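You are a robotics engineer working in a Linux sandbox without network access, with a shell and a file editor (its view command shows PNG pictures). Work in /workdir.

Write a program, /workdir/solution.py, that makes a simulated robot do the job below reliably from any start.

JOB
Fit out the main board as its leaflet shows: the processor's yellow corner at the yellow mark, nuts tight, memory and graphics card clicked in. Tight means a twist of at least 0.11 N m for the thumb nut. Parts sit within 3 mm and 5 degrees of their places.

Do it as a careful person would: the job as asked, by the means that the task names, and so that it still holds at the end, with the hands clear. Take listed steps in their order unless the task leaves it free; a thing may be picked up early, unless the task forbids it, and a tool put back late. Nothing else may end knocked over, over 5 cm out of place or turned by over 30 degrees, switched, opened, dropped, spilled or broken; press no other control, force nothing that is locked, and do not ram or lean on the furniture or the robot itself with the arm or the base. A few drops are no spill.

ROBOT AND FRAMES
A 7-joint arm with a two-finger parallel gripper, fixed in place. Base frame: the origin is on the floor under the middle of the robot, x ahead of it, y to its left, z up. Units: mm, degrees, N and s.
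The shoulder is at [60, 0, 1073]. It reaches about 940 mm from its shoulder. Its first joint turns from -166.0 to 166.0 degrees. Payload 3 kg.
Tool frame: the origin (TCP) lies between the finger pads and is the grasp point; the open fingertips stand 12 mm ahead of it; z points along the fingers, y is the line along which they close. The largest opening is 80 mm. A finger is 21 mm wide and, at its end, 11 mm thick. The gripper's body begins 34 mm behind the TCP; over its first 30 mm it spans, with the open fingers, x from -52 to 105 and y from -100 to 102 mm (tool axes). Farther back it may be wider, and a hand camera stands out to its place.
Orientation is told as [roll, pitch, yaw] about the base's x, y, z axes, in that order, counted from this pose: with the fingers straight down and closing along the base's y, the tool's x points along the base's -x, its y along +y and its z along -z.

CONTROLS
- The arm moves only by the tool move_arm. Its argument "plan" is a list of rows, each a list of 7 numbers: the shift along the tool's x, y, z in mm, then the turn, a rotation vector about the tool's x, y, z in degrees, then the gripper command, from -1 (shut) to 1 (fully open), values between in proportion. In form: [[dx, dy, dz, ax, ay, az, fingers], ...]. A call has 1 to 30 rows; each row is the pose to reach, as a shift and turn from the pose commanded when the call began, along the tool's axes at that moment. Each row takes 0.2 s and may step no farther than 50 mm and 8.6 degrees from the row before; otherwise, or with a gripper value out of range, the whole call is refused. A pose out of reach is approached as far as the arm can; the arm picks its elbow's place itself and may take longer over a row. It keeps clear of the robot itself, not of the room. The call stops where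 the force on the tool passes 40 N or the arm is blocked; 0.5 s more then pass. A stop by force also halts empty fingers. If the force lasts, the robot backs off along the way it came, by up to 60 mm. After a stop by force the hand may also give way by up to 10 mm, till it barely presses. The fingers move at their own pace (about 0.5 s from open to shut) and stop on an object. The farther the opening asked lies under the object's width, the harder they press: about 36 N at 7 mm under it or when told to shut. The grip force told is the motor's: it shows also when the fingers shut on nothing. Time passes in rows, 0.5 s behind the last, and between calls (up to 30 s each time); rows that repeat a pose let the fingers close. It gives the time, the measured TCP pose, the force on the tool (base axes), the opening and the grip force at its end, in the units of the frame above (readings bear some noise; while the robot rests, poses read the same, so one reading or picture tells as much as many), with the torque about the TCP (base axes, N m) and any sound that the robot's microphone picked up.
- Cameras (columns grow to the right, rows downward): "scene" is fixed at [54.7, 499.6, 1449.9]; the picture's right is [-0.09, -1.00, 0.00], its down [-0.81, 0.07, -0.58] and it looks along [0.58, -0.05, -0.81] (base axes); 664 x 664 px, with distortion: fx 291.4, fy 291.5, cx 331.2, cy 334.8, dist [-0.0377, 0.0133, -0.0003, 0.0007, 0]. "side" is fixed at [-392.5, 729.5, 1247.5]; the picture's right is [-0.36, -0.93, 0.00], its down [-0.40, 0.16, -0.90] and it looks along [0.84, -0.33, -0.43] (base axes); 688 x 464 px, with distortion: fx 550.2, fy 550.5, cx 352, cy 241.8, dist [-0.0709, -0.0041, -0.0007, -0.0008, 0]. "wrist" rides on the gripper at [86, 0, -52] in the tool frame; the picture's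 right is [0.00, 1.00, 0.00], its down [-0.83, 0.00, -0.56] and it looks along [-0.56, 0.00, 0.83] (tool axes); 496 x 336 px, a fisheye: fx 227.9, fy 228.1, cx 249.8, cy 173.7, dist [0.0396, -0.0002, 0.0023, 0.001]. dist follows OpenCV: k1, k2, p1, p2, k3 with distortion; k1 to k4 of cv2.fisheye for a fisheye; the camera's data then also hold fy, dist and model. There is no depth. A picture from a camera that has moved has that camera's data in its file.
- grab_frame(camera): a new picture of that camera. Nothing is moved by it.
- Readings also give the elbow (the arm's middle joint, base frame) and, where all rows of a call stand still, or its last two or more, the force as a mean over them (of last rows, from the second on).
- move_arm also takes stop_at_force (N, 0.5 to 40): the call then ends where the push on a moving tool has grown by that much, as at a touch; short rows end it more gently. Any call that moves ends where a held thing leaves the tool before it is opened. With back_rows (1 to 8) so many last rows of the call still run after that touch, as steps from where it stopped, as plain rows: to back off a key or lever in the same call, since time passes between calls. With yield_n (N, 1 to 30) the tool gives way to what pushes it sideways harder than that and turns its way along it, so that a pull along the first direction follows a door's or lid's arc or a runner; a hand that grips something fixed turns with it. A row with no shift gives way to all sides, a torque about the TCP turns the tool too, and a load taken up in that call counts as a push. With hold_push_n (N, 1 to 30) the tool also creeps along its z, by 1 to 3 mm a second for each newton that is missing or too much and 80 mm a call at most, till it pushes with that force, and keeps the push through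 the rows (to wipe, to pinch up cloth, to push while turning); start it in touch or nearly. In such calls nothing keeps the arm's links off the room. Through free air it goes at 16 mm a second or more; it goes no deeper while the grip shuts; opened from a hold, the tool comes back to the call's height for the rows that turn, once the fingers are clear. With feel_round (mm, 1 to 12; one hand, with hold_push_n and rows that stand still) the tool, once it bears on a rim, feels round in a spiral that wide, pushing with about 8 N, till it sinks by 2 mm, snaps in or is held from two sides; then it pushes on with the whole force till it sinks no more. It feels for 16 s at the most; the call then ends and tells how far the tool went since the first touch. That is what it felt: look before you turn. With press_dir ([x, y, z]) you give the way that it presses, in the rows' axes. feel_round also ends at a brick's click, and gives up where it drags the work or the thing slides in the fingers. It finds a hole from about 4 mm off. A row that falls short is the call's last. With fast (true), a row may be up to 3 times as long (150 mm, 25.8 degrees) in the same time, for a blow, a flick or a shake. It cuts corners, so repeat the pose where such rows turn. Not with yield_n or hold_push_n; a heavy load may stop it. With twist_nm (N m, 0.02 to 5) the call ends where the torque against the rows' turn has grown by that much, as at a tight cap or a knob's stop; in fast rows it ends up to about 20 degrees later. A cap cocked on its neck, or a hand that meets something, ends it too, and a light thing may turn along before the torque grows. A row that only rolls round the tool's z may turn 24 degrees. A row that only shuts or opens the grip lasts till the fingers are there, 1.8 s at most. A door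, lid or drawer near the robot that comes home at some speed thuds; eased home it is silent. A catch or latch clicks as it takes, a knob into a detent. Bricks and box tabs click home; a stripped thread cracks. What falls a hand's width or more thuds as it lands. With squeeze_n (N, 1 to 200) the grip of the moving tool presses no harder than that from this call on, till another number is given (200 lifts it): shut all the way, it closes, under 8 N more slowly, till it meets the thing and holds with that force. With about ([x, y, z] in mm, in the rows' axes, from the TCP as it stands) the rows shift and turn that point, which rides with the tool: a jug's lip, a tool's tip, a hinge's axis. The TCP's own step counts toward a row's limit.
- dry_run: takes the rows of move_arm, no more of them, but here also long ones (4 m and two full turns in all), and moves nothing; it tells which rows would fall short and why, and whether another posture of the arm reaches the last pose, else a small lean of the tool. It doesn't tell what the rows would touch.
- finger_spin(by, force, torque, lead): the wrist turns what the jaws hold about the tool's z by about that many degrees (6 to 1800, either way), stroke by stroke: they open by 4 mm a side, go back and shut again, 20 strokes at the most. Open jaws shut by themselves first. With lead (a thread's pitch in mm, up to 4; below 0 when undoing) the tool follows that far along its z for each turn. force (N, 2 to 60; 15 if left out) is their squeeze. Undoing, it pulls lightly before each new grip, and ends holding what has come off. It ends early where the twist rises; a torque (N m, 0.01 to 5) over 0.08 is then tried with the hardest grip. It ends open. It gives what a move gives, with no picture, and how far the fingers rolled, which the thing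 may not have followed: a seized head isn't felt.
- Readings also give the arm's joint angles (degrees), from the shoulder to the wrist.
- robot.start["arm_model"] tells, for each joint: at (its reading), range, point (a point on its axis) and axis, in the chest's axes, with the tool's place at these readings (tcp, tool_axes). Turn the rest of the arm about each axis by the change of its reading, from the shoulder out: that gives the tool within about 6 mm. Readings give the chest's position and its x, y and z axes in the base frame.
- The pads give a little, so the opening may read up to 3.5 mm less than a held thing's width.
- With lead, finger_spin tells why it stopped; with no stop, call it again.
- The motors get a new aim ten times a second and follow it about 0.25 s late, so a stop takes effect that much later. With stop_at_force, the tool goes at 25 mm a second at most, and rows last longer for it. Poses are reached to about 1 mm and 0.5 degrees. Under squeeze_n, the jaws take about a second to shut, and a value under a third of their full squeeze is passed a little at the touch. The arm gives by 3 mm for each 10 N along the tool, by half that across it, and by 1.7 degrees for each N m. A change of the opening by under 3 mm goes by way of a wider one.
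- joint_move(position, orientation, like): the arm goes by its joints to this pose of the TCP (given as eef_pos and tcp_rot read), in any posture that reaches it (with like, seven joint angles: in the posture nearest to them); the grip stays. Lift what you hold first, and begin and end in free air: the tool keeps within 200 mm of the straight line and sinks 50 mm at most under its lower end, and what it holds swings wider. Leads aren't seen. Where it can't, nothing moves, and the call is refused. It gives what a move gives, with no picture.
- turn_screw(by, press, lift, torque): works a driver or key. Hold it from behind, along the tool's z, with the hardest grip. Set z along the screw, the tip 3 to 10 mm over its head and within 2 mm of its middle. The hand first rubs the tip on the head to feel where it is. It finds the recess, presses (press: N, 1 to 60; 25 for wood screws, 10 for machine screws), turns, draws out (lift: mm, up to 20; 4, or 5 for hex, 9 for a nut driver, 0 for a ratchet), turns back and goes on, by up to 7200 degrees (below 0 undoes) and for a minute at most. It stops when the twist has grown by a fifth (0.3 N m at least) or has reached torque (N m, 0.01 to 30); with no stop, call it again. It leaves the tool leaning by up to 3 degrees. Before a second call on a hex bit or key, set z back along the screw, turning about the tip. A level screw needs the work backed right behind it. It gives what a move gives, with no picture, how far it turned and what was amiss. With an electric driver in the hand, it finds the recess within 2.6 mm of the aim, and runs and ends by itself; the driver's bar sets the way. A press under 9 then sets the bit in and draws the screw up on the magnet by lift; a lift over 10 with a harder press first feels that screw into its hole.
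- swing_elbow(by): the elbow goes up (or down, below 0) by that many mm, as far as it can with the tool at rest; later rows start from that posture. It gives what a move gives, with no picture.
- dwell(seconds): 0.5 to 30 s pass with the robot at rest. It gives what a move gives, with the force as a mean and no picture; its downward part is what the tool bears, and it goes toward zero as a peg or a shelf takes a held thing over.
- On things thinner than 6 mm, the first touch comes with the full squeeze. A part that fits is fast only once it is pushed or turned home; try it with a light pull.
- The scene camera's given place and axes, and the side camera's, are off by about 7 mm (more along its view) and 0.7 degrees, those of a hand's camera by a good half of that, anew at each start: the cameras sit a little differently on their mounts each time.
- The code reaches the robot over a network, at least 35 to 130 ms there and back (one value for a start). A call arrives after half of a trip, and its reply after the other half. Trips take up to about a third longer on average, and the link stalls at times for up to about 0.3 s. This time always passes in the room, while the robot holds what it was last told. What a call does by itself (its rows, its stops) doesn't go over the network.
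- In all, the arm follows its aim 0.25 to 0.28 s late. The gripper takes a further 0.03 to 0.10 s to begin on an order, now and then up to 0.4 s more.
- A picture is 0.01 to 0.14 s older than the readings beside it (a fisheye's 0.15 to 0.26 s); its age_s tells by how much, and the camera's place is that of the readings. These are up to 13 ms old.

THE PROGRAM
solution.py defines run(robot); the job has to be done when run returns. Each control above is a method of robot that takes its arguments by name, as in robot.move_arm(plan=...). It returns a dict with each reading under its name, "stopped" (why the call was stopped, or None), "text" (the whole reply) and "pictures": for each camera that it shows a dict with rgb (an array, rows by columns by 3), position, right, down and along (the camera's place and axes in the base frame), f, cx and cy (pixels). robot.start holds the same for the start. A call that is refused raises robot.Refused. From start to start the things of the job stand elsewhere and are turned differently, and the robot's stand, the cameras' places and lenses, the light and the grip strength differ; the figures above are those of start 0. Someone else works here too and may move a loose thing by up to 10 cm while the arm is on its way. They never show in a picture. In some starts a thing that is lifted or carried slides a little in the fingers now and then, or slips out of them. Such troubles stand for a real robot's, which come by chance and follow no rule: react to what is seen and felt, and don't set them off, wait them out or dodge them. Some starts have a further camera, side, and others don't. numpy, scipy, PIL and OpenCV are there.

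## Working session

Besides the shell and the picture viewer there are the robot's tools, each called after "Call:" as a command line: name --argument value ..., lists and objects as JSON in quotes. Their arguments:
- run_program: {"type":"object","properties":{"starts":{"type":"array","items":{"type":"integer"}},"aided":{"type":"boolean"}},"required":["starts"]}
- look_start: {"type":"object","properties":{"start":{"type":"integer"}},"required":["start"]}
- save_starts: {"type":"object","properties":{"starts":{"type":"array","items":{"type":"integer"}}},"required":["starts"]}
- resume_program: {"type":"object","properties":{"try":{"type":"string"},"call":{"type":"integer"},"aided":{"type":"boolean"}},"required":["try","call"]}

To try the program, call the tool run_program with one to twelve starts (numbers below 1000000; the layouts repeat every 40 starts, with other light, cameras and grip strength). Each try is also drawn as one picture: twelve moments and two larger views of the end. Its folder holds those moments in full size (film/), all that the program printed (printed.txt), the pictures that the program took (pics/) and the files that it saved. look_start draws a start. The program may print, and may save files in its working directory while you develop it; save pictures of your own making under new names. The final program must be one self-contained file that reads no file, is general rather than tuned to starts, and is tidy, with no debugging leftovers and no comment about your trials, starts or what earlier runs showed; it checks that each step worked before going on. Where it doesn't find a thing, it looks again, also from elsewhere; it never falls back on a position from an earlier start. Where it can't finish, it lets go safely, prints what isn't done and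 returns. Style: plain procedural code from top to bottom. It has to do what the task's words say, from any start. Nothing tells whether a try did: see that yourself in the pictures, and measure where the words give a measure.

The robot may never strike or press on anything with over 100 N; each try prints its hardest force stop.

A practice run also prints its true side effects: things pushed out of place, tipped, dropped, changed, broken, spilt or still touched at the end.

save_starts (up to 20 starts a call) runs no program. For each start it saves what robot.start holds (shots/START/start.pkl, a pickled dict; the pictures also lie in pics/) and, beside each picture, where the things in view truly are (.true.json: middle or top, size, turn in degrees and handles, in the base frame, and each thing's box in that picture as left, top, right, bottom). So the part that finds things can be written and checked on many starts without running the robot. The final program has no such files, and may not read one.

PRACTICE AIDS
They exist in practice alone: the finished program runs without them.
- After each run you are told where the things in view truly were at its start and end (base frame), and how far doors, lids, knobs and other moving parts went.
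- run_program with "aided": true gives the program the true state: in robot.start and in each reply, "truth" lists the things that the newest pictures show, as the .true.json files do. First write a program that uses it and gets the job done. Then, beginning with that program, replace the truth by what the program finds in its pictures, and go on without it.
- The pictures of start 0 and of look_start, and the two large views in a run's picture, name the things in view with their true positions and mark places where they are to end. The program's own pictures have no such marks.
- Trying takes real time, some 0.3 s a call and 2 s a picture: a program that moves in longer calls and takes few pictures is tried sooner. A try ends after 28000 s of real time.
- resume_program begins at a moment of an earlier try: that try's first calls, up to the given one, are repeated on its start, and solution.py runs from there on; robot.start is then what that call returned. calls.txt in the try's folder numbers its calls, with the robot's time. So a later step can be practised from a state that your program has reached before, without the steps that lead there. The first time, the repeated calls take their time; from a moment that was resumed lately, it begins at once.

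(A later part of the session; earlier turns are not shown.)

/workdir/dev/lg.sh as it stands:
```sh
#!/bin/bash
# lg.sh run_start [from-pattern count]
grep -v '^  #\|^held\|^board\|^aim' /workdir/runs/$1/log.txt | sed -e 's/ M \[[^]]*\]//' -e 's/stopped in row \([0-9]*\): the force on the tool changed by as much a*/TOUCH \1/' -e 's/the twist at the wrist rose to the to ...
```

Call:
run_program --starts '[23,24,25,27,28,29,30,31,32,34,37,39]'

```text
start 23: the program ran to its end; ended at 1593 s after 475 calls; force stops 0; side effects: none; picture: runs/029_start23/film.png
truly, at the start (base frame, mm): main board middle [682.0, 441.0, 765.0], turned 43.0 degrees; processor middle [382.0, 457.0, 760.0], turned -42.0 degrees; water block middle [465.0, 567.0, 767.0], turned -62.0 degrees; thumb nut middle [204.0, 591.0, 753.0], turned 140.0 degrees; thumb nut middle [221.0, 505.0, 753.0], turned 170.0 degrees; thumb nut middle [277.0, 483.0, 753.0], turned 118.0 degrees; thumb nut middle [374.0, 524.0, 762.0], turned 174.0 degrees; memory stick middle [342.0, 649.0, 769.0], turned -42.0 degrees; memory stick middle [379.0, 615.0, 769.0], turned -42.0 degrees; graphics card middle [496.0, 674.0, 805.0], turned -42.0 degrees; keycap middle [697.0, 127.0, 746.0], turned -50.0 degrees
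truly, at the end (base frame, mm): main board middle [642.0, 398.0, 765.0], turned 43.0 degrees; processor middle [659.0, 381.0, 773.0], turned 43.0 degrees; water block middle [659.0, 380.0, 787.0], turned 43.0 degrees; thumb nut middle [714.0, 379.0, 794.0], turned 2.0 degrees; thumb nut middle [660.0, 436.0, 794.0], turned 146.0 degrees; thumb nut middle [603.0, 383.0, 794.0], turned 25.0 degrees; thumb nut middle [656.0, 326.0, 794.0], turned 129.0 degrees; memory stick middle [709.0, 428.0, 790.0], turned 43.0 degrees; memory stick middle [608.0, 334.0, 790.0], turned 43.0 degrees; graphics card middle [595.0, 465.0, 826.0], turned 43.0 degrees; keycap middle [697.0, 127.0, 746.0], turned -50.0 degrees; keycap middle [736.0, 166.0, 746.0], turned -39.0 degrees
END real 1393 cpu 62 {'grab_frame': (98, 133), 'move_arm': (357, 454), 'finger_spin': (20, 692)} fitted 9

start 24: the program ran to its end; ended at 1543 s after 463 calls; force stops 0; side effects: none; picture: runs/029_start24/film.png
truly, at the start (base frame, mm): main board middle [571.0, 282.0, 765.0], turned -46.0 degrees; processor middle [299.0, 384.0, 760.0], turned -45.0 degrees; water block middle [441.0, 423.0, 759.0], turned -164.0 degrees; thumb nut middle [275.0, 670.0, 753.0], turned -51.0 degrees; thumb nut middle [220.0, 613.0, 753.0], turned -151.0 degrees; thumb nut middle [297.0, 495.0, 762.0], turned 68.0 degrees; thumb nut middle [216.0, 480.0, 762.0], turned 141.0 degrees; memory stick middle [268.0, 577.0, 769.0], turned -45.0 degrees; memory stick middle [304.0, 542.0, 769.0], turned -45.0 degrees; graphics card middle [424.0, 595.0, 805.0], turned -45.0 degrees; keycap middle [626.0, 57.0, 746.0], turned -50.0 degrees; keycap middle [665.0, 95.0, 746.0], turned -39.0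 degrees; keycap middle [663.0, 20.0, 746.0], turned -42.0 degrees; keycap middle [702.0, 59.0, 746.0], turned -45.0 degrees; keycap middle [704.0, 134.0, 746.0], turned -50.0 degrees; keycap middle [741.0, 98.0, 746.0], turned -42.0 degrees
truly, at the end (base frame, mm): main board middle [569.0, 282.0, 765.0], turned -46.0 degrees; processor middle [552.0, 265.0, 773.0], turned -46.0 degrees; water block middle [552.0, 265.0, 787.0], turned 134.0 degrees; thumb nut middle [553.0, 320.0, 794.0], turned -152.0 degrees; thumb nut middle [551.0, 210.0, 794.0], turned 112.0 degrees; thumb nut middle [607.0, 264.0, 794.0], turned -70.0 degrees; thumb nut middle [497.0, 266.0, 794.0], turned 59.0 degrees; memory stick middle [600.0, 215.0, 790.0], turned -46.0 degrees; memory stick middle [504.0, 314.0, 790.0], turned -46.0 degrees; graphics card middle [635.0, 330.0, 826.0], turned -46.0 degrees; keycap middle [626.0, 57.0, 746.0], turned -50.0 degrees; keycap middle [665.0, 95.0, 746.0], turned -39.0 degrees; keycap middle [663.0, 20.0, 746.0], turned -42.0 degrees; keycap middle [702.0, 59.0, 746.0], turned -45.0 degrees; keycap middle [704.0, 134.0, 746.0], turned -50.0 degrees; keycap middle [741.0, 98.0, 746.0], turned -42.0 degrees
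END real 1321 cpu 39 {'grab_frame': (91, 125), 'move_arm': (352, 513), 'finger_spin': (20, 592)} fitted 9

start 25: the program ran to its end; ended at 1464 s after 382 calls; force stops 1, the hardest at 40 N; side effects: none; picture: runs/029_start25/film.png
truly, at the start (base frame, mm): main board middle [508.0, 414.0, 765.0], turned -37.0 degrees; processor middle [249.0, 449.0, 760.0], turned -45.0 degrees; water block middle [323.0, 545.0, 767.0], turned -45.0 degrees; thumb nut middle [120.0, 663.0, 753.0], turned 155.0 degrees; thumb nut middle [92.0, 616.0, 753.0], turned 42.0 degrees; thumb nut middle [104.0, 504.0, 753.0], turned 72.0 degrees; thumb nut middle [232.0, 498.0, 762.0], turned 174.0 degrees; memory stick middle [218.0, 643.0, 769.0], turned -45.0 degrees; memory stick middle [254.0, 608.0, 769.0], turned -45.0 degrees; graphics card middle [374.0, 661.0, 805.0], turned -45.0 degrees; arcade stick case middle [2.0, 794.0, 786.0], turned -45.0 degrees
truly, at the end (base frame, mm): main board middle [506.0, 414.0, 765.0], turned -37.0 degrees; processor middle [492.0, 395.0, 773.0], turned -37.0 degrees; water block middle [492.0, 395.0, 787.0], turned -37.0 degrees; thumb nut middle [484.0, 449.0, 794.0], turned 79.0 degrees; thumb nut middle [500.0, 340.0, 794.0], turned -25.0 degrees; thumb nut middle [547.0, 402.0, 794.0], turned 29.0 degrees; thumb nut middle [437.0, 387.0, 794.0], turned 112.0 degrees; memory stick middle [547.0, 353.0, 790.0], turned -37.0 degrees; memory stick middle [437.0, 436.0, 790.0], turned -37.0 degrees; graphics card middle [563.0, 472.0, 826.0], turned -37.0 degrees; arcade stick case middle [2.0, 794.0, 786.0], turned -45.0 degrees
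END real 1272 cpu 36 {'grab_frame': (81, 121), 'move_arm': (281, 403), 'finger_spin': (20, 681)} fitted 9

start 27: the program ran to its end; ended at 1294 s after 347 calls; force stops 0; side effects: none; picture: runs/029_start27/film.png
truly, at the start (base frame, mm): main board middle [541.0, 309.0, 765.0], turned -69.0 degrees; processor middle [334.0, 419.0, 760.0], turned -45.0 degrees; water block middle [406.0, 553.0, 766.0], turned 134.0 degrees; thumb nut middle [170.0, 561.0, 753.0], turned 74.0 degrees; thumb nut middle [119.0, 544.0, 753.0], turned 171.0 degrees; thumb nut middle [191.0, 454.0, 753.0], turned 131.0 degrees; thumb nut middle [245.0, 435.0, 753.0], turned -154.0 degrees; memory stick middle [304.0, 613.0, 769.0], turned -45.0 degrees; memory stick middle [339.0, 577.0, 769.0], turned -45.0 degrees; graphics card middle [459.0, 631.0, 805.0], turned -45.0 degrees; parts holder middle [377.0, 547.0, 759.0], turned -45.0 degrees
truly, at the end (base frame, mm): main board middle [540.0, 309.0, 765.0], turned -68.0 degrees; processor middle [518.0, 300.0, 773.0], turned -68.0 degrees; water block middle [517.0, 300.0, 787.0], turned 112.0 degrees; thumb nut middle [495.0, 249.0, 794.0], turned -59.0 degrees; thumb nut middle [568.0, 278.0, 794.0], turned 8.0 degrees; thumb nut middle [467.0, 322.0, 794.0], turned 10.0 degrees; thumb nut middle [539.0, 351.0, 794.0], turned 175.0 degrees; memory stick middle [543.0, 236.0, 790.0], turned -68.0 degrees; memory stick middle [492.0, 364.0, 790.0], turned -68.0 degrees; graphics card middle [618.0, 328.0, 826.0], turned -68.0 degrees; parts holder middle [376.0, 547.0, 759.0], turned -45.0 degrees
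END real 1249 cpu 78 {'grab_frame': (83, 117), 'move_arm': (244, 371), 'finger_spin': (20, 587)} fitted 9

start 28: the program ran to its end; ended at 1536 s after 416 calls; force stops 0; side effects: none; picture: runs/029_start28/film.png
truly, at the start (base frame, mm): main board middle [723.0, 344.0, 765.0], turned 57.0 degrees; processor middle [442.0, 443.0, 760.0], turned -45.0 degrees; water block middle [561.0, 504.0, 762.0], turned -23.0 degrees; thumb nut middle [240.0, 517.0, 753.0], turned -60.0 degrees; thumb nut middle [340.0, 618.0, 753.0], turned -133.0 degrees; thumb nut middle [391.0, 524.0, 762.0], turned 129.0 degrees; thumb nut middle [421.0, 507.0, 762.0], turned -66.0 degrees; memory stick middle [411.0, 637.0, 769.0], turned -45.0 degrees; memory stick middle [446.0, 601.0, 769.0], turned -45.0 degrees; graphics card middle [566.0, 655.0, 805.0], turned -45.0 degrees; arcade stick case middle [179.0, 759.0, 786.0], turned -45.0 degrees
truly, at the end (base frame, mm): main board middle [696.0, 315.0, 765.0], turned 53.0 degrees; processor middle [716.0, 300.0, 773.0], turned 53.0 degrees; water block middle [715.0, 301.0, 787.0], turned -127.0 degrees; thumb nut middle [770.0, 308.0, 794.0], turned -178.0 degrees; thumb nut middle [661.0, 293.0, 794.0], turned 61.0 degrees; thumb nut middle [708.0, 355.0, 794.0], turned 91.0 degrees; thumb nut middle [723.0, 246.0, 794.0], turned -137.0 degrees; memory stick middle [757.0, 356.0, 790.0], turned 53.0 degrees; memory stick middle [674.0, 246.0, 790.0], turned 53.0 degrees; graphics card middle [638.0, 372.0, 826.0], turned 53.0 degrees; arcade stick case middle [179.0, 759.0, 786.0], turned -45.0 degrees
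END real 1326 cpu 53 {'grab_frame': (83, 124), 'move_arm': (314, 440), 'finger_spin': (19, 657)} fitted 9

start 29: the program ran to its end; ended at 1489 s after 367 calls; force stops 0; side effects: none; picture: runs/029_start29/film.png
truly, at the start (base frame, mm): main board middle [726.0, 351.0, 765.0], turned -172.0 degrees; processor middle [483.0, 450.0, 760.0], turned -43.0 degrees; water block middle [526.0, 528.0, 765.0], turned -133.0 degrees; thumb nut middle [291.0, 593.0, 753.0], turned 81.0 degrees; thumb nut middle [424.0, 585.0, 762.0], turned 43.0 degrees; thumb nut middle [408.0, 481.0, 762.0], turned 174.0 degrees; thumb nut middle [408.0, 401.0, 753.0], turned -124.0 degrees; memory stick middle [444.0, 642.0, 769.0], turned -43.0 degrees; memory stick middle [481.0, 609.0, 769.0], turned -43.0 degrees; graphics card middle [599.0, 666.0, 805.0], turned -43.0 degrees
truly, at the end (base frame, mm): main board middle [688.0, 322.0, 765.0], turned -163.0 degrees; processor middle [681.0, 345.0, 773.0], turned -163.0 degrees; water block middle [682.0, 345.0, 787.0], turned -163.0 degrees; thumb nut middle [632.0, 370.0, 794.0], turned -102.0 degrees; thumb nut middle [730.0, 319.0, 794.0], turned -145.0 degrees; thumb nut middle [655.0, 296.0, 794.0], turned 147.0 degrees; thumb nut middle [707.0, 393.0, 794.0], turned 174.0 degrees; memory stick middle [615.0, 324.0, 790.0], turned -163.0 degrees; memory stick middle [747.0, 365.0, 790.0], turned -163.0 degrees; graphics card middle [702.0, 241.0, 826.0], turned -163.0 degrees
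END real 1376 cpu 63 {'grab_frame': (83, 127), 'move_arm': (265, 417), 'finger_spin': (19, 690)} fitted 9

start 30: the program ran to its end; ended at 1525 s after 419 calls; force stops 0; side effects: none; picture: runs/029_start30/film.png
truly, at the start (base frame, mm): main board middle [655.0, 367.0, 765.0], turned 119.0 degrees; processor middle [422.0, 475.0, 760.0], turned -43.0 degrees; water block middle [492.0, 574.0, 767.0], turned -43.0 degrees; thumb nut middle [249.0, 501.0, 753.0], turned 58.0 degrees; thumb nut middle [395.0, 561.0, 762.0], turned -159.0 degrees; thumb nut middle [359.0, 428.0, 753.0], turned 50.0 degrees; thumb nut middle [412.0, 530.0, 762.0], turned -101.0 degrees; memory stick middle [383.0, 667.0, 769.0], turned -43.0 degrees; memory stick middle [419.0, 633.0, 769.0], turned -43.0 degrees; graphics card middle [537.0, 692.0, 805.0], turned -43.0 degrees; keycap middle [697.0, 127.0, 746.0], turned -50.0 degrees
truly, at the end (base frame, mm): main board middle [652.0, 366.0, 765.0], turned 119.0 degrees; processor middle [673.0, 377.0, 773.0], turned 119.0 degrees; water block middle [673.0, 377.0, 787.0], turned -61.0 degrees; thumb nut middle [620.0, 392.0, 794.0], turned -92.0 degrees; thumb nut middle [658.0, 324.0, 794.0], turned 136.0 degrees; thumb nut middle [726.0, 362.0, 794.0], turned -57.0 degrees; thumb nut middle [688.0, 430.0, 794.0], turned -151.0 degrees; memory stick middle [640.0, 438.0, 790.0], turned 119.0 degrees; memory stick middle [707.0, 317.0, 790.0], turned 119.0 degrees; graphics card middle [577.0, 336.0, 826.0], turned 119.0 degrees; keycap middle [697.0, 127.0, 746.0], turned -50.0 degrees
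END real 1309 cpu 42 {'grab_frame': (81, 119), 'move_arm': (320, 467), 'finger_spin': (18, 632)} fitted 9

start 31: the program ran to its end; ended at 1520 s after 406 calls; force stops 1, the hardest at 40 N; side effects: none; picture: runs/029_start31/film.png
truly, at the start (base frame, mm): main board middle [556.0, 423.0, 765.0], turned -67.0 degrees; processor middle [310.0, 554.0, 760.0], turned -37.0 degrees; water block middle [388.0, 651.0, 767.0], turned 150.0 degrees; thumb nut middle [139.0, 586.0, 753.0], turned 34.0 degrees; thumb nut middle [160.0, 656.0, 762.0], turned -141.0 degrees; thumb nut middle [279.0, 582.0, 762.0], turned -123.0 degrees; thumb nut middle [272.0, 640.0, 762.0], turned -103.0 degrees; memory stick middle [252.0, 741.0, 769.0], turned -37.0 degrees; memory stick middle [292.0, 711.0, 769.0], turned -37.0 degrees; graphics card middle [403.0, 781.0, 805.0], turned -37.0 degrees; parts holder middle [334.0, 686.0, 759.0], turned -37.0 degrees
truly, at the end (base frame, mm): main board middle [552.0, 423.0, 765.0], turned -67.0 degrees; processor middle [530.0, 413.0, 773.0], turned -66.0 degrees; water block middle [531.0, 413.0, 787.0], turned 113.0 degrees; thumb nut middle [550.0, 464.0, 794.0], turned 154.0 degrees; thumb nut middle [510.0, 362.0, 794.0], turned 104.0 degrees; thumb nut middle [581.0, 393.0, 794.0], turned 41.0 degrees; thumb nut middle [479.0, 433.0, 794.0], turned 132.0 degrees; memory stick middle [557.0, 350.0, 790.0], turned -67.0 degrees; memory stick middle [503.0, 476.0, 790.0], turned -67.0 degrees; graphics card middle [630.0, 445.0, 826.0], turned -66.0 degrees; parts holder middle [334.0, 688.0, 759.0], turned -37.0 degrees
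END real 1329 cpu 63 {'grab_frame': (86, 127), 'move_arm': (302, 450), 'finger_spin': (18, 631)} fitted 9

start 32: the program ran to its end; ended at 1643 s after 464 calls; force stops 1, the hardest at 40 N; side effects: none; picture: runs/029_start32/film.png
truly, at the start (base frame, mm): main board middle [523.0, 359.0, 765.0], turned 75.0 degrees; processor middle [337.0, 501.0, 760.0], turned -44.0 degrees; water block middle [409.0, 597.0, 767.0], turned -44.0 degrees; thumb nut middle [239.0, 594.0, 762.0], turned -130.0 degrees; thumb nut middle [120.0, 637.0, 753.0], turned 9.0 degrees; thumb nut middle [289.0, 569.0, 762.0], turned -46.0 degrees; thumb nut middle [233.0, 502.0, 753.0], turned -106.0 degrees; memory stick middle [303.0, 694.0, 769.0], turned -44.0 degrees; memory stick middle [338.0, 659.0, 769.0], turned -44.0 degrees; graphics card middle [458.0, 714.0, 805.0], turned -44.0 degrees
truly, at the end (base frame, mm): main board middle [520.0, 358.0, 765.0], turned 75.0 degrees; processor middle [544.0, 351.0, 773.0], turned 74.0 degrees; water block middle [543.0, 352.0, 787.0], turned -105.0 degrees; thumb nut middle [516.0, 399.0, 794.0], turned 178.0 degrees; thumb nut middle [496.0, 324.0, 794.0], turned -93.0 degrees; thumb nut middle [591.0, 378.0, 794.0], turned -97.0 degrees; thumb nut middle [571.0, 303.0, 794.0], turned -136.0 degrees; memory stick middle [562.0, 418.0, 790.0], turned 75.0 degrees; memory stick middle [525.0, 285.0, 790.0], turned 75.0 degrees; graphics card middle [446.0, 389.0, 826.0], turned 75.0 degrees
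END real 1393 cpu 39 {'grab_frame': (91, 117), 'move_arm': (354, 513), 'finger_spin': (19, 693)} fitted 9

start 34: the program ran to its end; ended at 1303 s after 355 calls; force stops 0; side effects: none; picture: runs/029_start34/film.png
truly, at the start (base frame, mm): main board middle [625.0, 374.0, 765.0], turned -50.0 degrees; processor middle [433.0, 488.0, 760.0], turned -41.0 degrees; water block middle [554.0, 577.0, 762.0], turned -37.0 degrees; thumb nut middle [218.0, 617.0, 753.0], turned -57.0 degrees; thumb nut middle [252.0, 641.0, 753.0], turned -101.0 degrees; thumb nut middle [401.0, 568.0, 762.0], turned -23.0 degrees; thumb nut middle [292.0, 669.0, 753.0], turned 32.0 degrees; memory stick middle [388.0, 678.0, 769.0], turned -41.0 degrees; memory stick middle [426.0, 646.0, 769.0], turned -41.0 degrees; graphics card middle [542.0, 707.0, 805.0], turned -41.0 degrees
truly, at the end (base frame, mm): main board middle [623.0, 374.0, 765.0], turned -50.0 degrees; processor middle [605.0, 358.0, 773.0], turned -50.0 degrees; water block middle [605.0, 359.0, 787.0], turned -50.0 degrees; thumb nut middle [600.0, 303.0, 794.0], turned -161.0 degrees; thumb nut middle [609.0, 413.0, 794.0], turned 137.0 degrees; thumb nut middle [549.0, 363.0, 794.0], turned -128.0 degrees; thumb nut middle [659.0, 354.0, 794.0], turned -110.0 degrees; memory stick middle [649.0, 305.0, 790.0], turned -50.0 degrees; memory stick middle [560.0, 411.0, 790.0], turned -50.0 degrees; graphics card middle [691.0, 417.0, 826.0], turned -50.0 degrees
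END real 1174 cpu 43 {'grab_frame': (80, 117), 'move_arm': (255, 364), 'finger_spin': (20, 608)} fitted 9

start 37: the program ran to its end; ended at 2774 s after 575 calls; force stops 0; side effects: none; picture: runs/029_start37/film.png
truly, at the start (base frame, mm): main board middle [617.0, 308.0, 765.0], turned 172.0 degrees; processor middle [354.0, 435.0, 760.0], turned -44.0 degrees; water block middle [464.0, 517.0, 765.0], turned -83.0 degrees; thumb nut middle [215.0, 552.0, 762.0], turned -45.0 degrees; thumb nut middle [219.0, 466.0, 753.0], turned 69.0 degrees; thumb nut middle [341.0, 505.0, 762.0], turned 132.0 degrees; thumb nut middle [249.0, 437.0, 753.0], turned 159.0 degrees; memory stick middle [319.0, 628.0, 769.0], turned -44.0 degrees; memory stick middle [355.0, 593.0, 769.0], turned -44.0 degrees; graphics card middle [474.0, 649.0, 805.0], turned -44.0 degrees; keycap middle [662.0, 92.0, 746.0], turned -50.0 degrees
truly, at the end (base frame, mm): main board middle [615.0, 308.0, 765.0], turned 172.0 degrees; processor middle [618.0, 332.0, 773.0], turned 173.0 degrees; water block middle [618.0, 331.0, 787.0], turned -7.0 degrees; thumb nut middle [652.0, 288.0, 794.0], turned -111.0 degrees; thumb nut middle [585.0, 375.0, 794.0], turned 63.0 degrees; thumb nut middle [662.0, 365.0, 794.0], turned 82.0 degrees; thumb nut middle [574.0, 298.0, 794.0], turned 79.0 degrees; memory stick middle [550.0, 341.0, 790.0], turned 172.0 degrees; memory stick middle [687.0, 323.0, 790.0], turned 172.0 degrees; graphics card middle [418.0, 616.0, 780.0], turned -27.0 degrees; keycap middle [662.0, 92.0, 746.0], turned -50.0 degrees
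Stopped: the graphics card is no longer where it was seen. Not fitted: graphics card.
END real 2703 cpu 995 {'grab_frame': (164, 207), 'move_arm': (392, 771), 'finger_spin': (19, 628)} fitted 8

start 39: the program ran to its end; ended at 1508 s after 389 calls; force stops 0; side effects: none; picture: runs/029_start39/film.png
truly, at the start (base frame, mm): main board middle [612.0, 373.0, 765.0], turned 122.0 degrees; processor middle [334.0, 419.0, 760.0], turned -45.0 degrees; water block middle [436.0, 486.0, 764.0], turned -50.0 degrees; thumb nut middle [228.0, 627.0, 753.0], turned -131.0 degrees; thumb nut middle [228.0, 527.0, 762.0], turned -13.0 degrees; thumb nut middle [211.0, 468.0, 753.0], turned -166.0 degrees; thumb nut middle [305.0, 501.0, 762.0], turned -129.0 degrees; memory stick middle [304.0, 613.0, 769.0], turned -45.0 degrees; memory stick middle [339.0, 577.0, 769.0], turned -45.0 degrees; graphics card middle [459.0, 631.0, 805.0], turned -45.0 degrees; parts holder middle [377.0, 547.0, 759.0], turned -45.0 degrees
truly, at the end (base frame, mm): main board middle [610.0, 372.0, 765.0], turned 122.0 degrees; processor middle [630.0, 385.0, 773.0], turned 122.0 degrees; water block middle [630.0, 385.0, 787.0], turned -58.0 degrees; thumb nut middle [576.0, 398.0, 794.0], turned 101.0 degrees; thumb nut middle [684.0, 373.0, 794.0], turned 168.0 degrees; thumb nut middle [643.0, 439.0, 794.0], turned 176.0 degrees; thumb nut middle [618.0, 331.0, 794.0], turned 157.0 degrees; memory stick middle [594.0, 444.0, 790.0], turned 122.0 degrees; memory stick middle [667.0, 326.0, 790.0], turned 122.0 degrees; graphics card middle [536.0, 339.0, 826.0], turned 122.0 degrees; parts holder middle [376.0, 547.0, 759.0], turned -45.0 degrees
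END real 1410 cpu 83 {'grab_frame': (88, 127), 'move_arm': (282, 406), 'finger_spin': (19, 700)} fitted 9
```

```bash
cd /workdir; grep -h -A1 "STOP" runs/029_start*/log.txt | grep -v "held thing left" | grep STOP | cut -c1-260; for s in 23 24 25 27 28 29 30 31 32 34 37 39; do echo "== $s: $(grep TROUBLE runs/029_start$s/log.txt | sort | uniq -c | tr '\n' ';')"; done; dev/lg.sh 029_start37 | sed -n '/===== graphics/,$p' | head -80
```

```text
   STOP persist/install/set_in/push_down/send stopped in row 3: it sank and bears again, or is held from two sides; the commanded pose is now the measured one None t 150.0 [0.1, -0.4, 0.9] [552.2, 265.3, 782.9]
   STOP persist/install/press_home/push_down/send stopped in row 8: the force on the tool passed its limit at 40 N (the readings are from after the stop); the commanded pose is now the measured one 1, the hardest at 40 N t 1378.1 [0.8, 0.0, -0.2] [548.0, 354.3
   STOP persist/install/set_in/push_down/send stopped in row 4: the force on the tool passed its limit at 40 N (the readings are from after the stop); the commanded pose is now the measured one 1, the hardest at 40 N t 87.9 [0.6, -0.4, 0.5] [534.4, 413.0, 782.
   STOP persist/install/set_in/push_down/send stopped in row 3: the force on the tool passed its limit at 40 N (the readings are from after the stop); the commanded pose is now the measured one 1, the hardest at 40 N t 338.5 [0.5, -0.8, 0.7] [544.8, 353.1, 782
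== 23:       2 TROUBLE the arm was stopped on its way;
== 24: 
== 25: 
== 27:       1 TROUBLE the hand met something on its way to the water block;
== 28: 
== 29: 
== 30: 
== 31:       1 TROUBLE the thumb nut is no longer where it was seen;
== 32:       1 TROUBLE the processor does not go in;
== 34: 
== 37:       2 TROUBLE the graphics card does not go between its clips;      8 TROUBLE the graphics card is no longer where it was seen;      2 TROUBLE the hand met something on its way to the water block;
== 39:       1 TROUBLE the arm was stopped on its way;      1 TROUBLE the thumb nut is no longer where it was seen;
===== graphics card
see graphics card (473.82 685.03 804.76 | yaw -40.56 tilt 0.22) [0.07, 0.89] 
grasp graphics card 64 (-0.00 -0.63 44.28 | -172.00 0.00 -0.00) w 39 51 tool (473.32 684.41 849.04 | yaw 139.44 tilt 8.22)
see graphics card (474.01 685.35 804.70 | yaw -40.21 tilt 0.35) [0.9] 
scoop t 1412.2 F [-0.07, -0.05, -0.08] w 39.4 16.5 |  
scoop t 1413.9 F [-1.24, -1.25, -4.85] w 39.1 15.7 |  
scoop t 1415.5 F [-0.83, -1.55, -3.86] w 38.7 14.9 |  
scoop t 1417.1 F [-1.35, -1.27, -4.25] w 38.7 14.3 |  
scoop t 1418.7 F [-1.24, -1.36, -4.64] w 38.4 13.8 |  
shut t 1419.8 F [-1.63, -1.63, -3.51] w 38.2 24.0 |  
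stow (1.11 0.22 0.21 | -0.00 -0.57 0.27) 0.79
touch down (-0.60 -0.74 -18.80 | 0.10 -0.13 -0.02) t 1432.5 F [0.2, -0.1, -2.3] w 36.9 20.5 | TOUCH 13 
feel (2.93 0.06 -17.83 | 0.31 -0.03 0.88) t 1449.7 F [-0.23, -0.15, 3.86] w 36.6 19.3 |  {'the tool went since the first touch': '[2.0, -2.7, -0.6]'}
TROUBLE the graphics card does not go between its clips
 t 1449.7 F [-0.23, -0.15, 3.86] w 36.6 19.3 |  {'the tool went since the first touch': '[2.0, -2.7, -0.6]'}
stow (-0.07 -0.06 0.49 | 0.00 0.12 0.11) 0.75
touch down (1.16 -0.21 -18.51 | 0.00 -0.16 0.06) t 1473.2 F [0.0, 0.4, -2.4] w 36.6 20.7 | TOUCH 14 
feel (1.30 -3.11 -18.41 | -0.19 0.34 0.96) t 1490.5 F [-0.2, -0.22, 3.83] w 36.6 20.7 |  {'the tool went since the first touch': '[2.5, 2.0, -0.1]'}
TROUBLE the graphics card does not go between its clips
 t 1490.5 F [-0.2, -0.22, 3.83] w 36.6 20.7 |  {'the tool went since the first touch': '[2.5, 2.0, -0.1]'}
touch down (0.71 -4.24 -7.90 | 0.00 0.67 -0.21) t 1503.2 F [-0.6, 0.2, -1.6] w 36.6 19.9 | TOUCH 5 
holder (401.65 599.07 748.99 | yaw -40.12 tilt 0.00) 0.66
survey 
   graphics card (-113.97 783.71 797.46 | yaw -131.83 tilt 24.67) 0.65 
   graphics card (667.67 457.34 824.56 | yaw 43.95 tilt 25.00) 0.58 
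   graphics card (682.47 469.94 823.39 | yaw 43.91 tilt 28.01) 0.54
see graphics card (-122.53 791.70 794.81 | yaw -123.29 tilt 1.17) [0.04, 0.09] 
TROUBLE the graphics card is no longer where it was seen
 t 1648.4 F [0.22, -0.25, -0.44] w 80.0 0.1 |  
holder (402.96 598.03 748.98 | yaw -40.03 tilt 0.00) 0.57
survey 
   graphics card (648.98 444.27 831.47 | yaw 44.98 tilt 6.80) 0.78 
   graphics card (637.46 464.07 822.98 | yaw 45.53 tilt 27.34) 0.57 
   graphics card (470.35 355.27 798.39 | yaw 83.27 tilt 24.35) 0.48
see graphics card (669.41 371.22 822.92 | yaw -40.11 tilt 0.17) [0.05, 0.12] 
TROUBLE the graphics card is no longer where it was seen
 t 1750.7 F [0.12, -0.05, 0.02] w 80.0 0.0 |  
holder (401.19 599.07 748.98 | yaw -40.04 tilt 0.00) 0.61
survey 
   graphics card (748.70 561.61 798.23 | yaw 127.67 tilt 22.16) 0.95 
   graphics card (673.45 461.05 823.70 | yaw 43.97 tilt 28.27) 0.60 
   graphics card (607.01 432.96 822.85 | yaw 43.75 tilt 25.82) 0.49 
   graphics card (637.10 465.09 823.85 | yaw 42.22 tilt 27.99) 0.48
see graphics card (748.38 561.71 797.63 | yaw 127.95 tilt 20.55) [0.45, 0.15] fallen
TROUBLE the graphics card is no longer where it was seen
 t 1972.1 F [0.12, -0.37, 0.22] w 80.0 0.0 |  
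holder (401.21 599.01 748.97 | yaw -40.05 tilt 0.00) 0.61
survey 
   graphics card (658.32 437.71 823.36 | yaw 44.83 tilt 0.05) 0.81
see graphics card (635.83 423.18 822.81 | yaw 45.50 tilt 0.69) [0.17, 0.35] 
TROUBLE the graphics card is no longer where it was seen
 t 2051.6 F [0.12, -0.24, -0.13] w 80.0 0.1 |  
holder (401.12 599.45 748.97 | yaw -40.10 tilt 0.00) 0.61
survey 
   graphics card (386.96 844.84 796.21 | yaw 140.34 tilt 0.14) 0.63 
   graphics card (673.19 461.85 823.60 | yaw 43.95 tilt 25.08) 0.52 
   graphics card (710.25 639.55 801.90 | yaw 101.32 tilt 25.62) 0.48
see graphics card (386.25 849.63 796.96 | yaw 138.61 tilt 0.17) [0.4, np.float64(0.37)] 
TROUBLE the graphics card is no longer where it was seen
 t 2292.7 F [0.07, 0.38, 0.28] w 80.0 0.0 |  
holder (401.36 599.23 748.96 | yaw -40.08 tilt 0.00) 0.6
survey 
   graphics card (673.00 461.36 823.37 | yaw 43.93 tilt 25.25) 0.63
see graphics card (667.31 463.72 824.54 | yaw 38.93 tilt 32.94) [0.18, 0.13] fallen
TROUBLE the graphics card is no longer where it was seen
 t 2398.0 F [-0.02, 0.01, 0.14] w 80.0 0.0 |  
holder (401.68 599.47 748.96 | yaw -40.04 tilt 0.00) 0.6
survey 
   graphics card (670.26 459.10 823.80 | yaw 48.47 tilt 25.04) 0.52
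see graphics card (667.96 463.60 825.26 | yaw 52.28 tilt 29.94) [0.19, 0.13] fallen
TROUBLE the graphics card is no longer where it was seen
 t 2683.4 F [0.18, -0.19, -0.16] w 80.0 0.2 |  
holder (401.92 599.31 748.95 | yaw -40.04 tilt 0.00) 0.64
survey 
   graphics card (659.88 437.33 823.29 | yaw 45.15 tilt 0.15) 0.88
see graphics card (655.53 440.80 823.65 | yaw 44.31 tilt 0.59) [0.36, 0.23] 
TROUBLE the graphics card is no longer where it was seen
 t 2766.3 F [-0.02, -0.04, 0.18] w 80.0 0.1 |  
Stopped: the graphics card is no longer where it was seen. Not fitted: graphics card.
END real 2703 cpu 995 {'grab_frame': (164, 207), 'move_arm': (392, 771), 'finger_spin': (19, 628)} fitted 8
```

View /workdir/runs/029_start37/film.png

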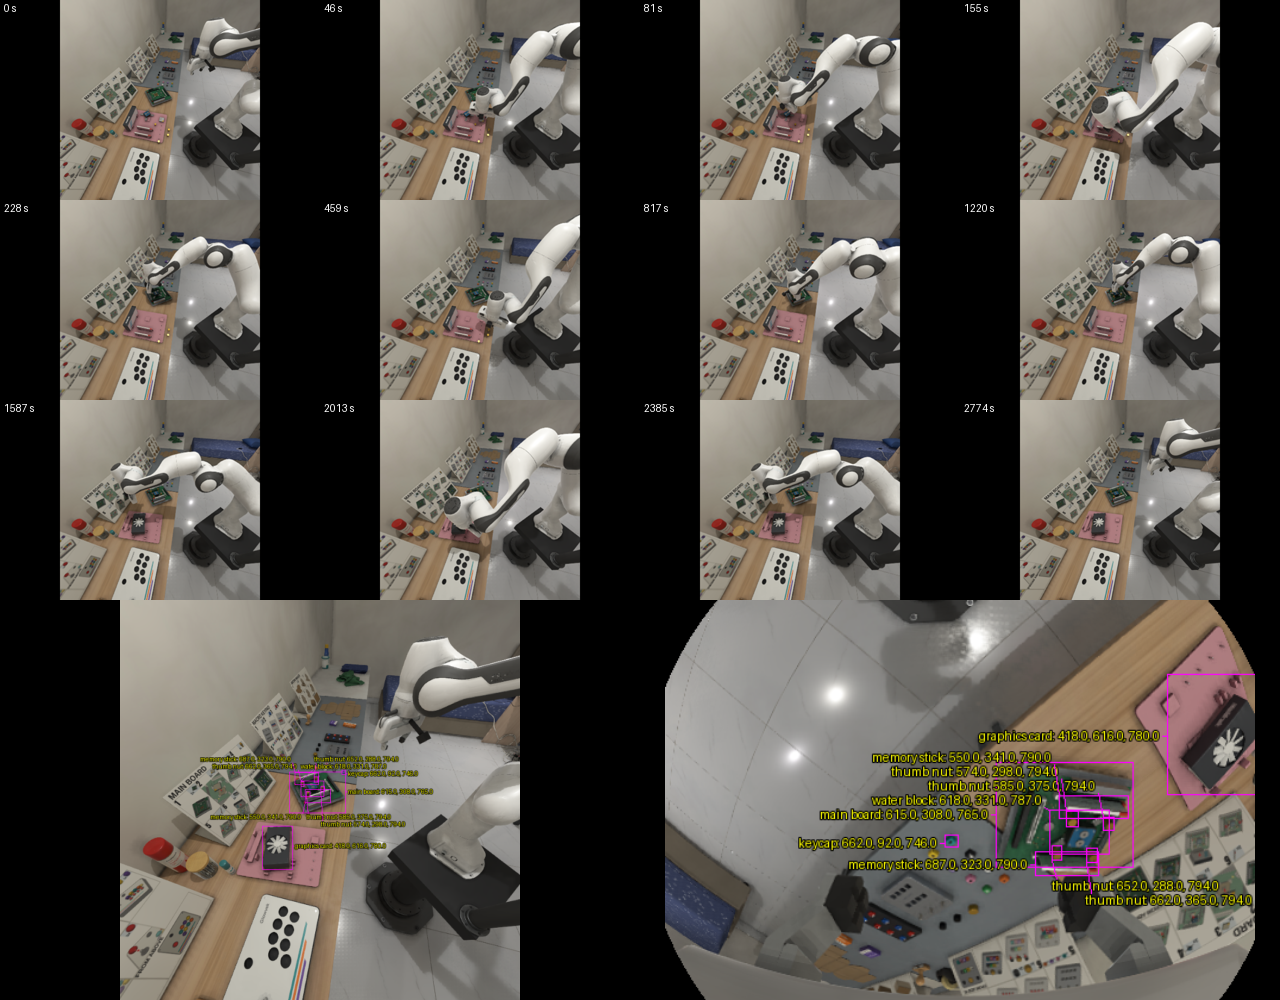

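```bash
cd /workdir && dev/lg.sh 029_start37 | grep -v "^spin\|^fitted" | sed -n '1,/===== graphics/p' | cut -c1-170; cat runs/029_start37/printed.txt | head
```

```text
calibrated (617.25 308.30 766.79 | yaw 172.79 tilt 0.00) [ 85.32  -1.66 -54.46]
holder (392.29 565.23 749.00 | yaw -43.47 tilt 0.00) 0.5
survey 
   thumb nut (341.05 505.43 761.99 | yaw 0.00 tilt 0.03) 0.97 
   graphics card (473.87 649.59 804.88 | yaw -43.70 tilt 0.82) 0.86 
   thumb nut (249.05 436.44 753.00 | yaw -0.00 tilt 0.01) 0.86 
   memory stick (353.77 593.54 769.39 | yaw -43.54 tilt 0.02) 0.86 
   water block (464.27 518.28 762.73 | yaw 98.17 tilt 7.50) 0.86 
   processor (353.25 436.02 764.36 | yaw -43.48 tilt 0.02) 0.84 
   thumb nut (214.39 551.03 761.99 | yaw 0.00 tilt 0.03) 0.80 
   memory stick (316.95 627.91 769.49 | yaw -43.41 tilt 0.01) 0.79 
   thumb nut (218.47 465.91 753.00 | yaw -0.00 tilt 0.01) 0.76
===== processor
see processor (353.87 434.13 761.22 | yaw -43.42 tilt 0.15) [0.87] 
grasp processor 4 (0.00 0.00 8.50 | 180.00 -0.00 0.00) w 40 52 tool (353.88 434.11 769.72 | yaw 136.58 tilt 0.15)
see processor (353.69 435.29 759.84 | yaw -43.52 tilt 0.88) [0.83] 
shut t 55.1 F [-0.31, 0.11, 0.26] w 39.4 24.0 |  
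slid? 0.65 0.69
down (-0.18 0.31 1.98 | 0.32 0.06 0.02) t 71.3 F [-0.1, -0.4, 0.2] w 39.4 23.4 | TOUCH 5 
lean (-0.52 0.57 1.48 | 0.32 0.06 -0.08) t 73.4 F [0.25, -1.37, 3.02] w 39.4 24.1 |  
===== water block
see water block (464.47 517.66 763.82 | yaw 98.16 tilt 7.34) [0.95] 
grasp water block 16 (1.67 0.00 6.88 | -0.00 -172.00 -0.00) w 50 62 tool (464.88 518.70 770.82 | yaw 98.16 tilt 5.05)
see water block (464.47 517.55 763.96 | yaw 98.21 tilt 7.45) [0.95] 
TROUBLE the hand met something on its way to the water block
 t 88.4 F [-0.5, -1.6, 1.2] w 62.1 0.1 | TOUCH 4 
holder (393.13 565.16 749.00 | yaw -43.46 tilt 0.00) 0.48
survey 
   thumb nut (205.70 558.99 754.07 | yaw 40.54 tilt 31.89) 0.89 
   water block (464.63 517.95 763.46 | yaw -81.99 tilt 7.16) 0.88 
   memory stick (317.72 627.86 769.50 | yaw -43.48 tilt 0.01) 0.87 
   memory stick (354.40 593.48 769.40 | yaw -43.29 tilt 0.01) 0.85 
   graphics card (473.94 649.98 805.11 | yaw -43.32 tilt 0.73) 0.85 
   thumb nut (341.29 505.11 762.01 | yaw -0.00 tilt 0.01) 0.80 
   thumb nut (249.16 436.32 753.00 | yaw 0.00 tilt 0.02) 0.78 
   thumb nut (220.27 465.99 752.99 | yaw 0.00 tilt 0.01) 0.77
see water block (464.49 517.72 763.96 | yaw -81.86 tilt 7.36) [0.95] 
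grasp water block 22 (-1.67 0.00 10.88 | 179.56 -0.00 12.56) w 50 62 tool (465.27 518.39 774.93 | yaw 98.14 tilt 5.03)
see water block (464.29 517.41 763.79 | yaw -81.93 tilt 7.58) [0.85] 
TROUBLE the hand met something on its way to the water block
 t 129.4 F [-0.2, -0.9, -0.2] w 61.8 0.0 | TOUCH 6 
holder (392.91 565.13 749.00 | yaw -43.36 tilt 0.00) 0.48
survey 
   thumb nut (205.99 558.97 753.85 | yaw 40.64 tilt 30.03) 0.89 
   water block (464.55 518.06 763.10 | yaw 98.20 tilt 7.33) 0.89 
   memory stick (317.48 627.51 769.46 | yaw -43.38 tilt 0.01) 0.88 
   graphics card (473.17 650.47 804.88 | yaw -43.28 tilt 0.63) 0.84 
   memory stick (354.01 593.02 769.46 | yaw -43.35 tilt 0.00) 0.84 
   thumb nut (219.39 466.01 752.99 | yaw 0.00 tilt 0.01) 0.82 
   thumb nut (249.77 436.28 753.00 | yaw 0.00 tilt 0.01) 0.80 
   thumb nut (341.18 505.26 762.01 | yaw -0.00 tilt 0.01) 0.79
see water block (464.45 517.30 764.05 | yaw 98.13 tilt 7.34) [0.95] 
grasp water block 28 (0.00 3.31 8.54 | 118.71 118.71 -16.68) w 50 62 tool (461.97 516.08 772.78 | yaw 7.67 tilt 12.78)
see water block (464.44 517.30 764.04 | yaw 98.12 tilt 7.12) [0.88] 
shut t 179.0 F [0.11, -0.07, 0.13] w 49.9 23.8 |  
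slid? 0.63 0.65
down (0.18 0.21 9.37 | 0.16 0.11 0.03) t 192.3 F [0.0, 0.6, -1.3] w 49.9 23.4 | TOUCH 7 
lean (0.10 0.09 -0.03 | 0.06 0.11 0.03) t 194.4 F [0.27, 0.56, -0.9] w 49.9 24.0 |  
===== thumb nut
see thumb nut (341.74 504.67 761.93 | yaw 0.00 tilt 0.05) [0.92, 0.9] 
grasp thumb nut 0 (0.00 0.00 7.00 | 109.58 -142.80 -0.00) w 15 27 tool (341.75 504.67 768.93 | yaw 75.00 tilt 0.05)
see thumb nut (341.72 504.64 761.71 | yaw 0.01 tilt 0.11) [0.88, 0.86] 
shut t 222.1 F [0.09, -0.02, -0.06] w 14.8 23.2 |  
slid? 0.61 0.65
down (-0.20 -0.21 4.72 | 0.16 0.13 -0.22) t 238.2 F [0.3, 0.4, 0.5] w 14.8 23.5 | TOUCH 9 
===== thumb nut
see thumb nut (249.61 436.25 752.98 | yaw 0.00 tilt 0.02) [0.85, 0.83] 
grasp thumb nut 0 (0.00 0.00 7.00 | 127.28 -127.28 -0.00) w 15 27 tool (249.61 436.24 759.98 | yaw 90.00 tilt 0.02)
see thumb nut (249.47 436.33 752.88 | yaw 0.01 tilt 0.09) [0.85, 0.83] 
shut t 473.9 F [0.26, -0.05, 0.01] w 14.7 24.0 |  
down (0.14 0.15 8.35 | 0.03 -0.21 0.10) t 487.6 F [-0.7, -0.5, 0.5] w 14.7 24.0 | TOUCH 8 
lean (0.32 -0.08 4.55 | 0.13 -0.21 0.10) t 489.6 F [-1.52, -1.15, 3.11] w 14.7 24.0 |  
===== thumb nut
see thumb nut (219.44 466.27 752.95 | yaw 0.00 tilt 0.05) [0.8, 0.78] 
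grasp thumb nut 1 (0.00 0.00 7.00 | 109.58 -142.80 -0.00) w 15 27 tool (219.44 466.26 759.95 | yaw 75.00 tilt 0.05)
see thumb nut (218.95 466.41 752.72 | yaw 0.02 tilt 0.10) [0.81, 0.79] 
shut t 735.8 F [-0.07, -0.01, -0.32] w 14.9 24.1 |  
down (-0.06 -0.03 4.70 | 0.20 -0.07 0.08) t 749.7 F [-1.0, -0.2, 1.2] w 14.9 24.0 | TOUCH 8 
===== thumb nut
see thumb nut (214.62 551.68 761.84 | yaw 0.01 tilt 0.05) [np.float64(0.23), 0.71] 
grasp thumb nut 1 (0.00 0.00 7.00 | 166.30 -68.88 0.00) w 15 27 tool (214.63 551.67 768.84 | yaw 135.01 tilt 0.05)
see thumb nut (214.73 551.81 761.64 | yaw 0.00 tilt 0.15) [0.72, 0.67] 
shut t 1004.5 F [-0.04, -0.25, -0.02] w 15.0 23.3 |  
down (0.16 -0.56 4.85 | 0.05 0.14 -0.02) t 1019.3 F [-0.6, 0.6, 0.8] w 15.0 23.6 | TOUCH 9 
===== memory stick
see memory stick (354.62 592.83 769.19 | yaw -43.21 tilt 0.05) [0.69] 
grasp memory stick 60 (0.52 0.00 13.70 | 122.05 -122.05 -10.68) w 10 22 tool (355.01 592.48 782.89 | yaw 46.78 tilt 10.00)
see memory stick (354.72 593.67 768.67 | yaw -43.34 tilt 0.07) [0.7] 
scoop t 1253.7 F [1.13, -1.31, 0.09] w 7.2 4.8 |  
shut t 1254.7 F [2.41, -2.32, 0.12] w 7.2 4.6 |  
touch down (0.10 0.07 -0.20 | 0.10 0.10 -0.06) t 1267.1 F [-0.6, 0.6, -0.9] w 6.9 2.7 | TOUCH 16 
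anew (0.07 -0.26 12.46 | 126.84 -127.65 0.01) 0.74
shut t 1271.4 F [-0.13, 0.1, 0.06] w 6.7 24.2 |  
slid? 0.68 0.8
down (-0.07 -0.46 3.77 | -0.11 -0.17 0.09) t 1285.4 F [0.0, 1.0, -1.7] w 6.7 23.6 | TOUCH 12 
   heard snap t 1287.6
press t 1287.6 F [-3.22, -1.59, 10.6] w 6.7 23.8 |  {'heard': 'snap'}
press t 1289.9 F [-6.07, -3.43, 19.14] w 6.8 23.6 |  
===== memory stick
see memory stick (319.38 627.27 769.37 | yaw -43.28 tilt 0.06) [0.71] 
grasp memory stick 60 (-0.52 0.00 13.70 | -122.05 122.05 -10.68) w 10 22 tool (319.01 627.64 783.07 | yaw 46.73 tilt 10.00)
see memory stick (318.94 628.30 768.40 | yaw -43.52 tilt 0.18) [0.61, 0.59] 
scoop t 1333.4 F [-0.78, 1.02, 0.18] w 8.7 3.4 |  
scoop t 1335.1 F [-1.19, 1.42, -1.43] w 8.7 3.1 |  
scoop t 1336.7 F [-2.17, 1.07, -0.75] w 8.9 3.6 |  
scoop t 1338.3 F [-1.75, 1.56, -1.15] w 9.0 3.7 |  
scoop t 1340.4 F [-1.07, 0.69, -0.44] w 7.1 4.9 |  
shut t 1341.4 F [-0.45, 0.78, -0.59] w 6.5 24.1 |  
touch down (0.58 0.44 -1.40 | 0.20 -0.10 0.44) t 1353.7 F [0.3, -0.5, -0.1] w 6.5 23.9 | TOUCH 15 
anew (0.52 -0.42 12.48 | 126.52 -127.96 0.04) 0.78
shut t 1357.9 F [-0.06, -0.02, -0.18] w 6.2 23.9 |  
slid? 0.66 0.82
down (-0.65 0.98 9.83 | -0.04 -0.15 -0.08) t 1374.6 F [0.6, -0.3, -0.6] w 6.2 23.8 | TOUCH 5 
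lean (-0.69 0.65 4.13 | -0.14 -0.25 -0.08) t 1376.6 F [-3.07, -4.07, 6.24] w 6.2 24.2 |  
   heard snap t 1378.8
press t 1378.8 F [-4.24, -4.13, 11.8] w 6.2 23.8 |  {'heard': 'snap'}
press t 1381.1 F [-6.0, -3.7, 19.18] w 6.3 24.4 |  
===== graphics card
Stopped: the graphics card is no longer where it was seen. Not fitted: graphics card.
END real 2703 cpu 995 {'grab_frame': (164, 207), 'move_arm': (392, 771), 'finger_spin': (19, 628)} fitted 8
```

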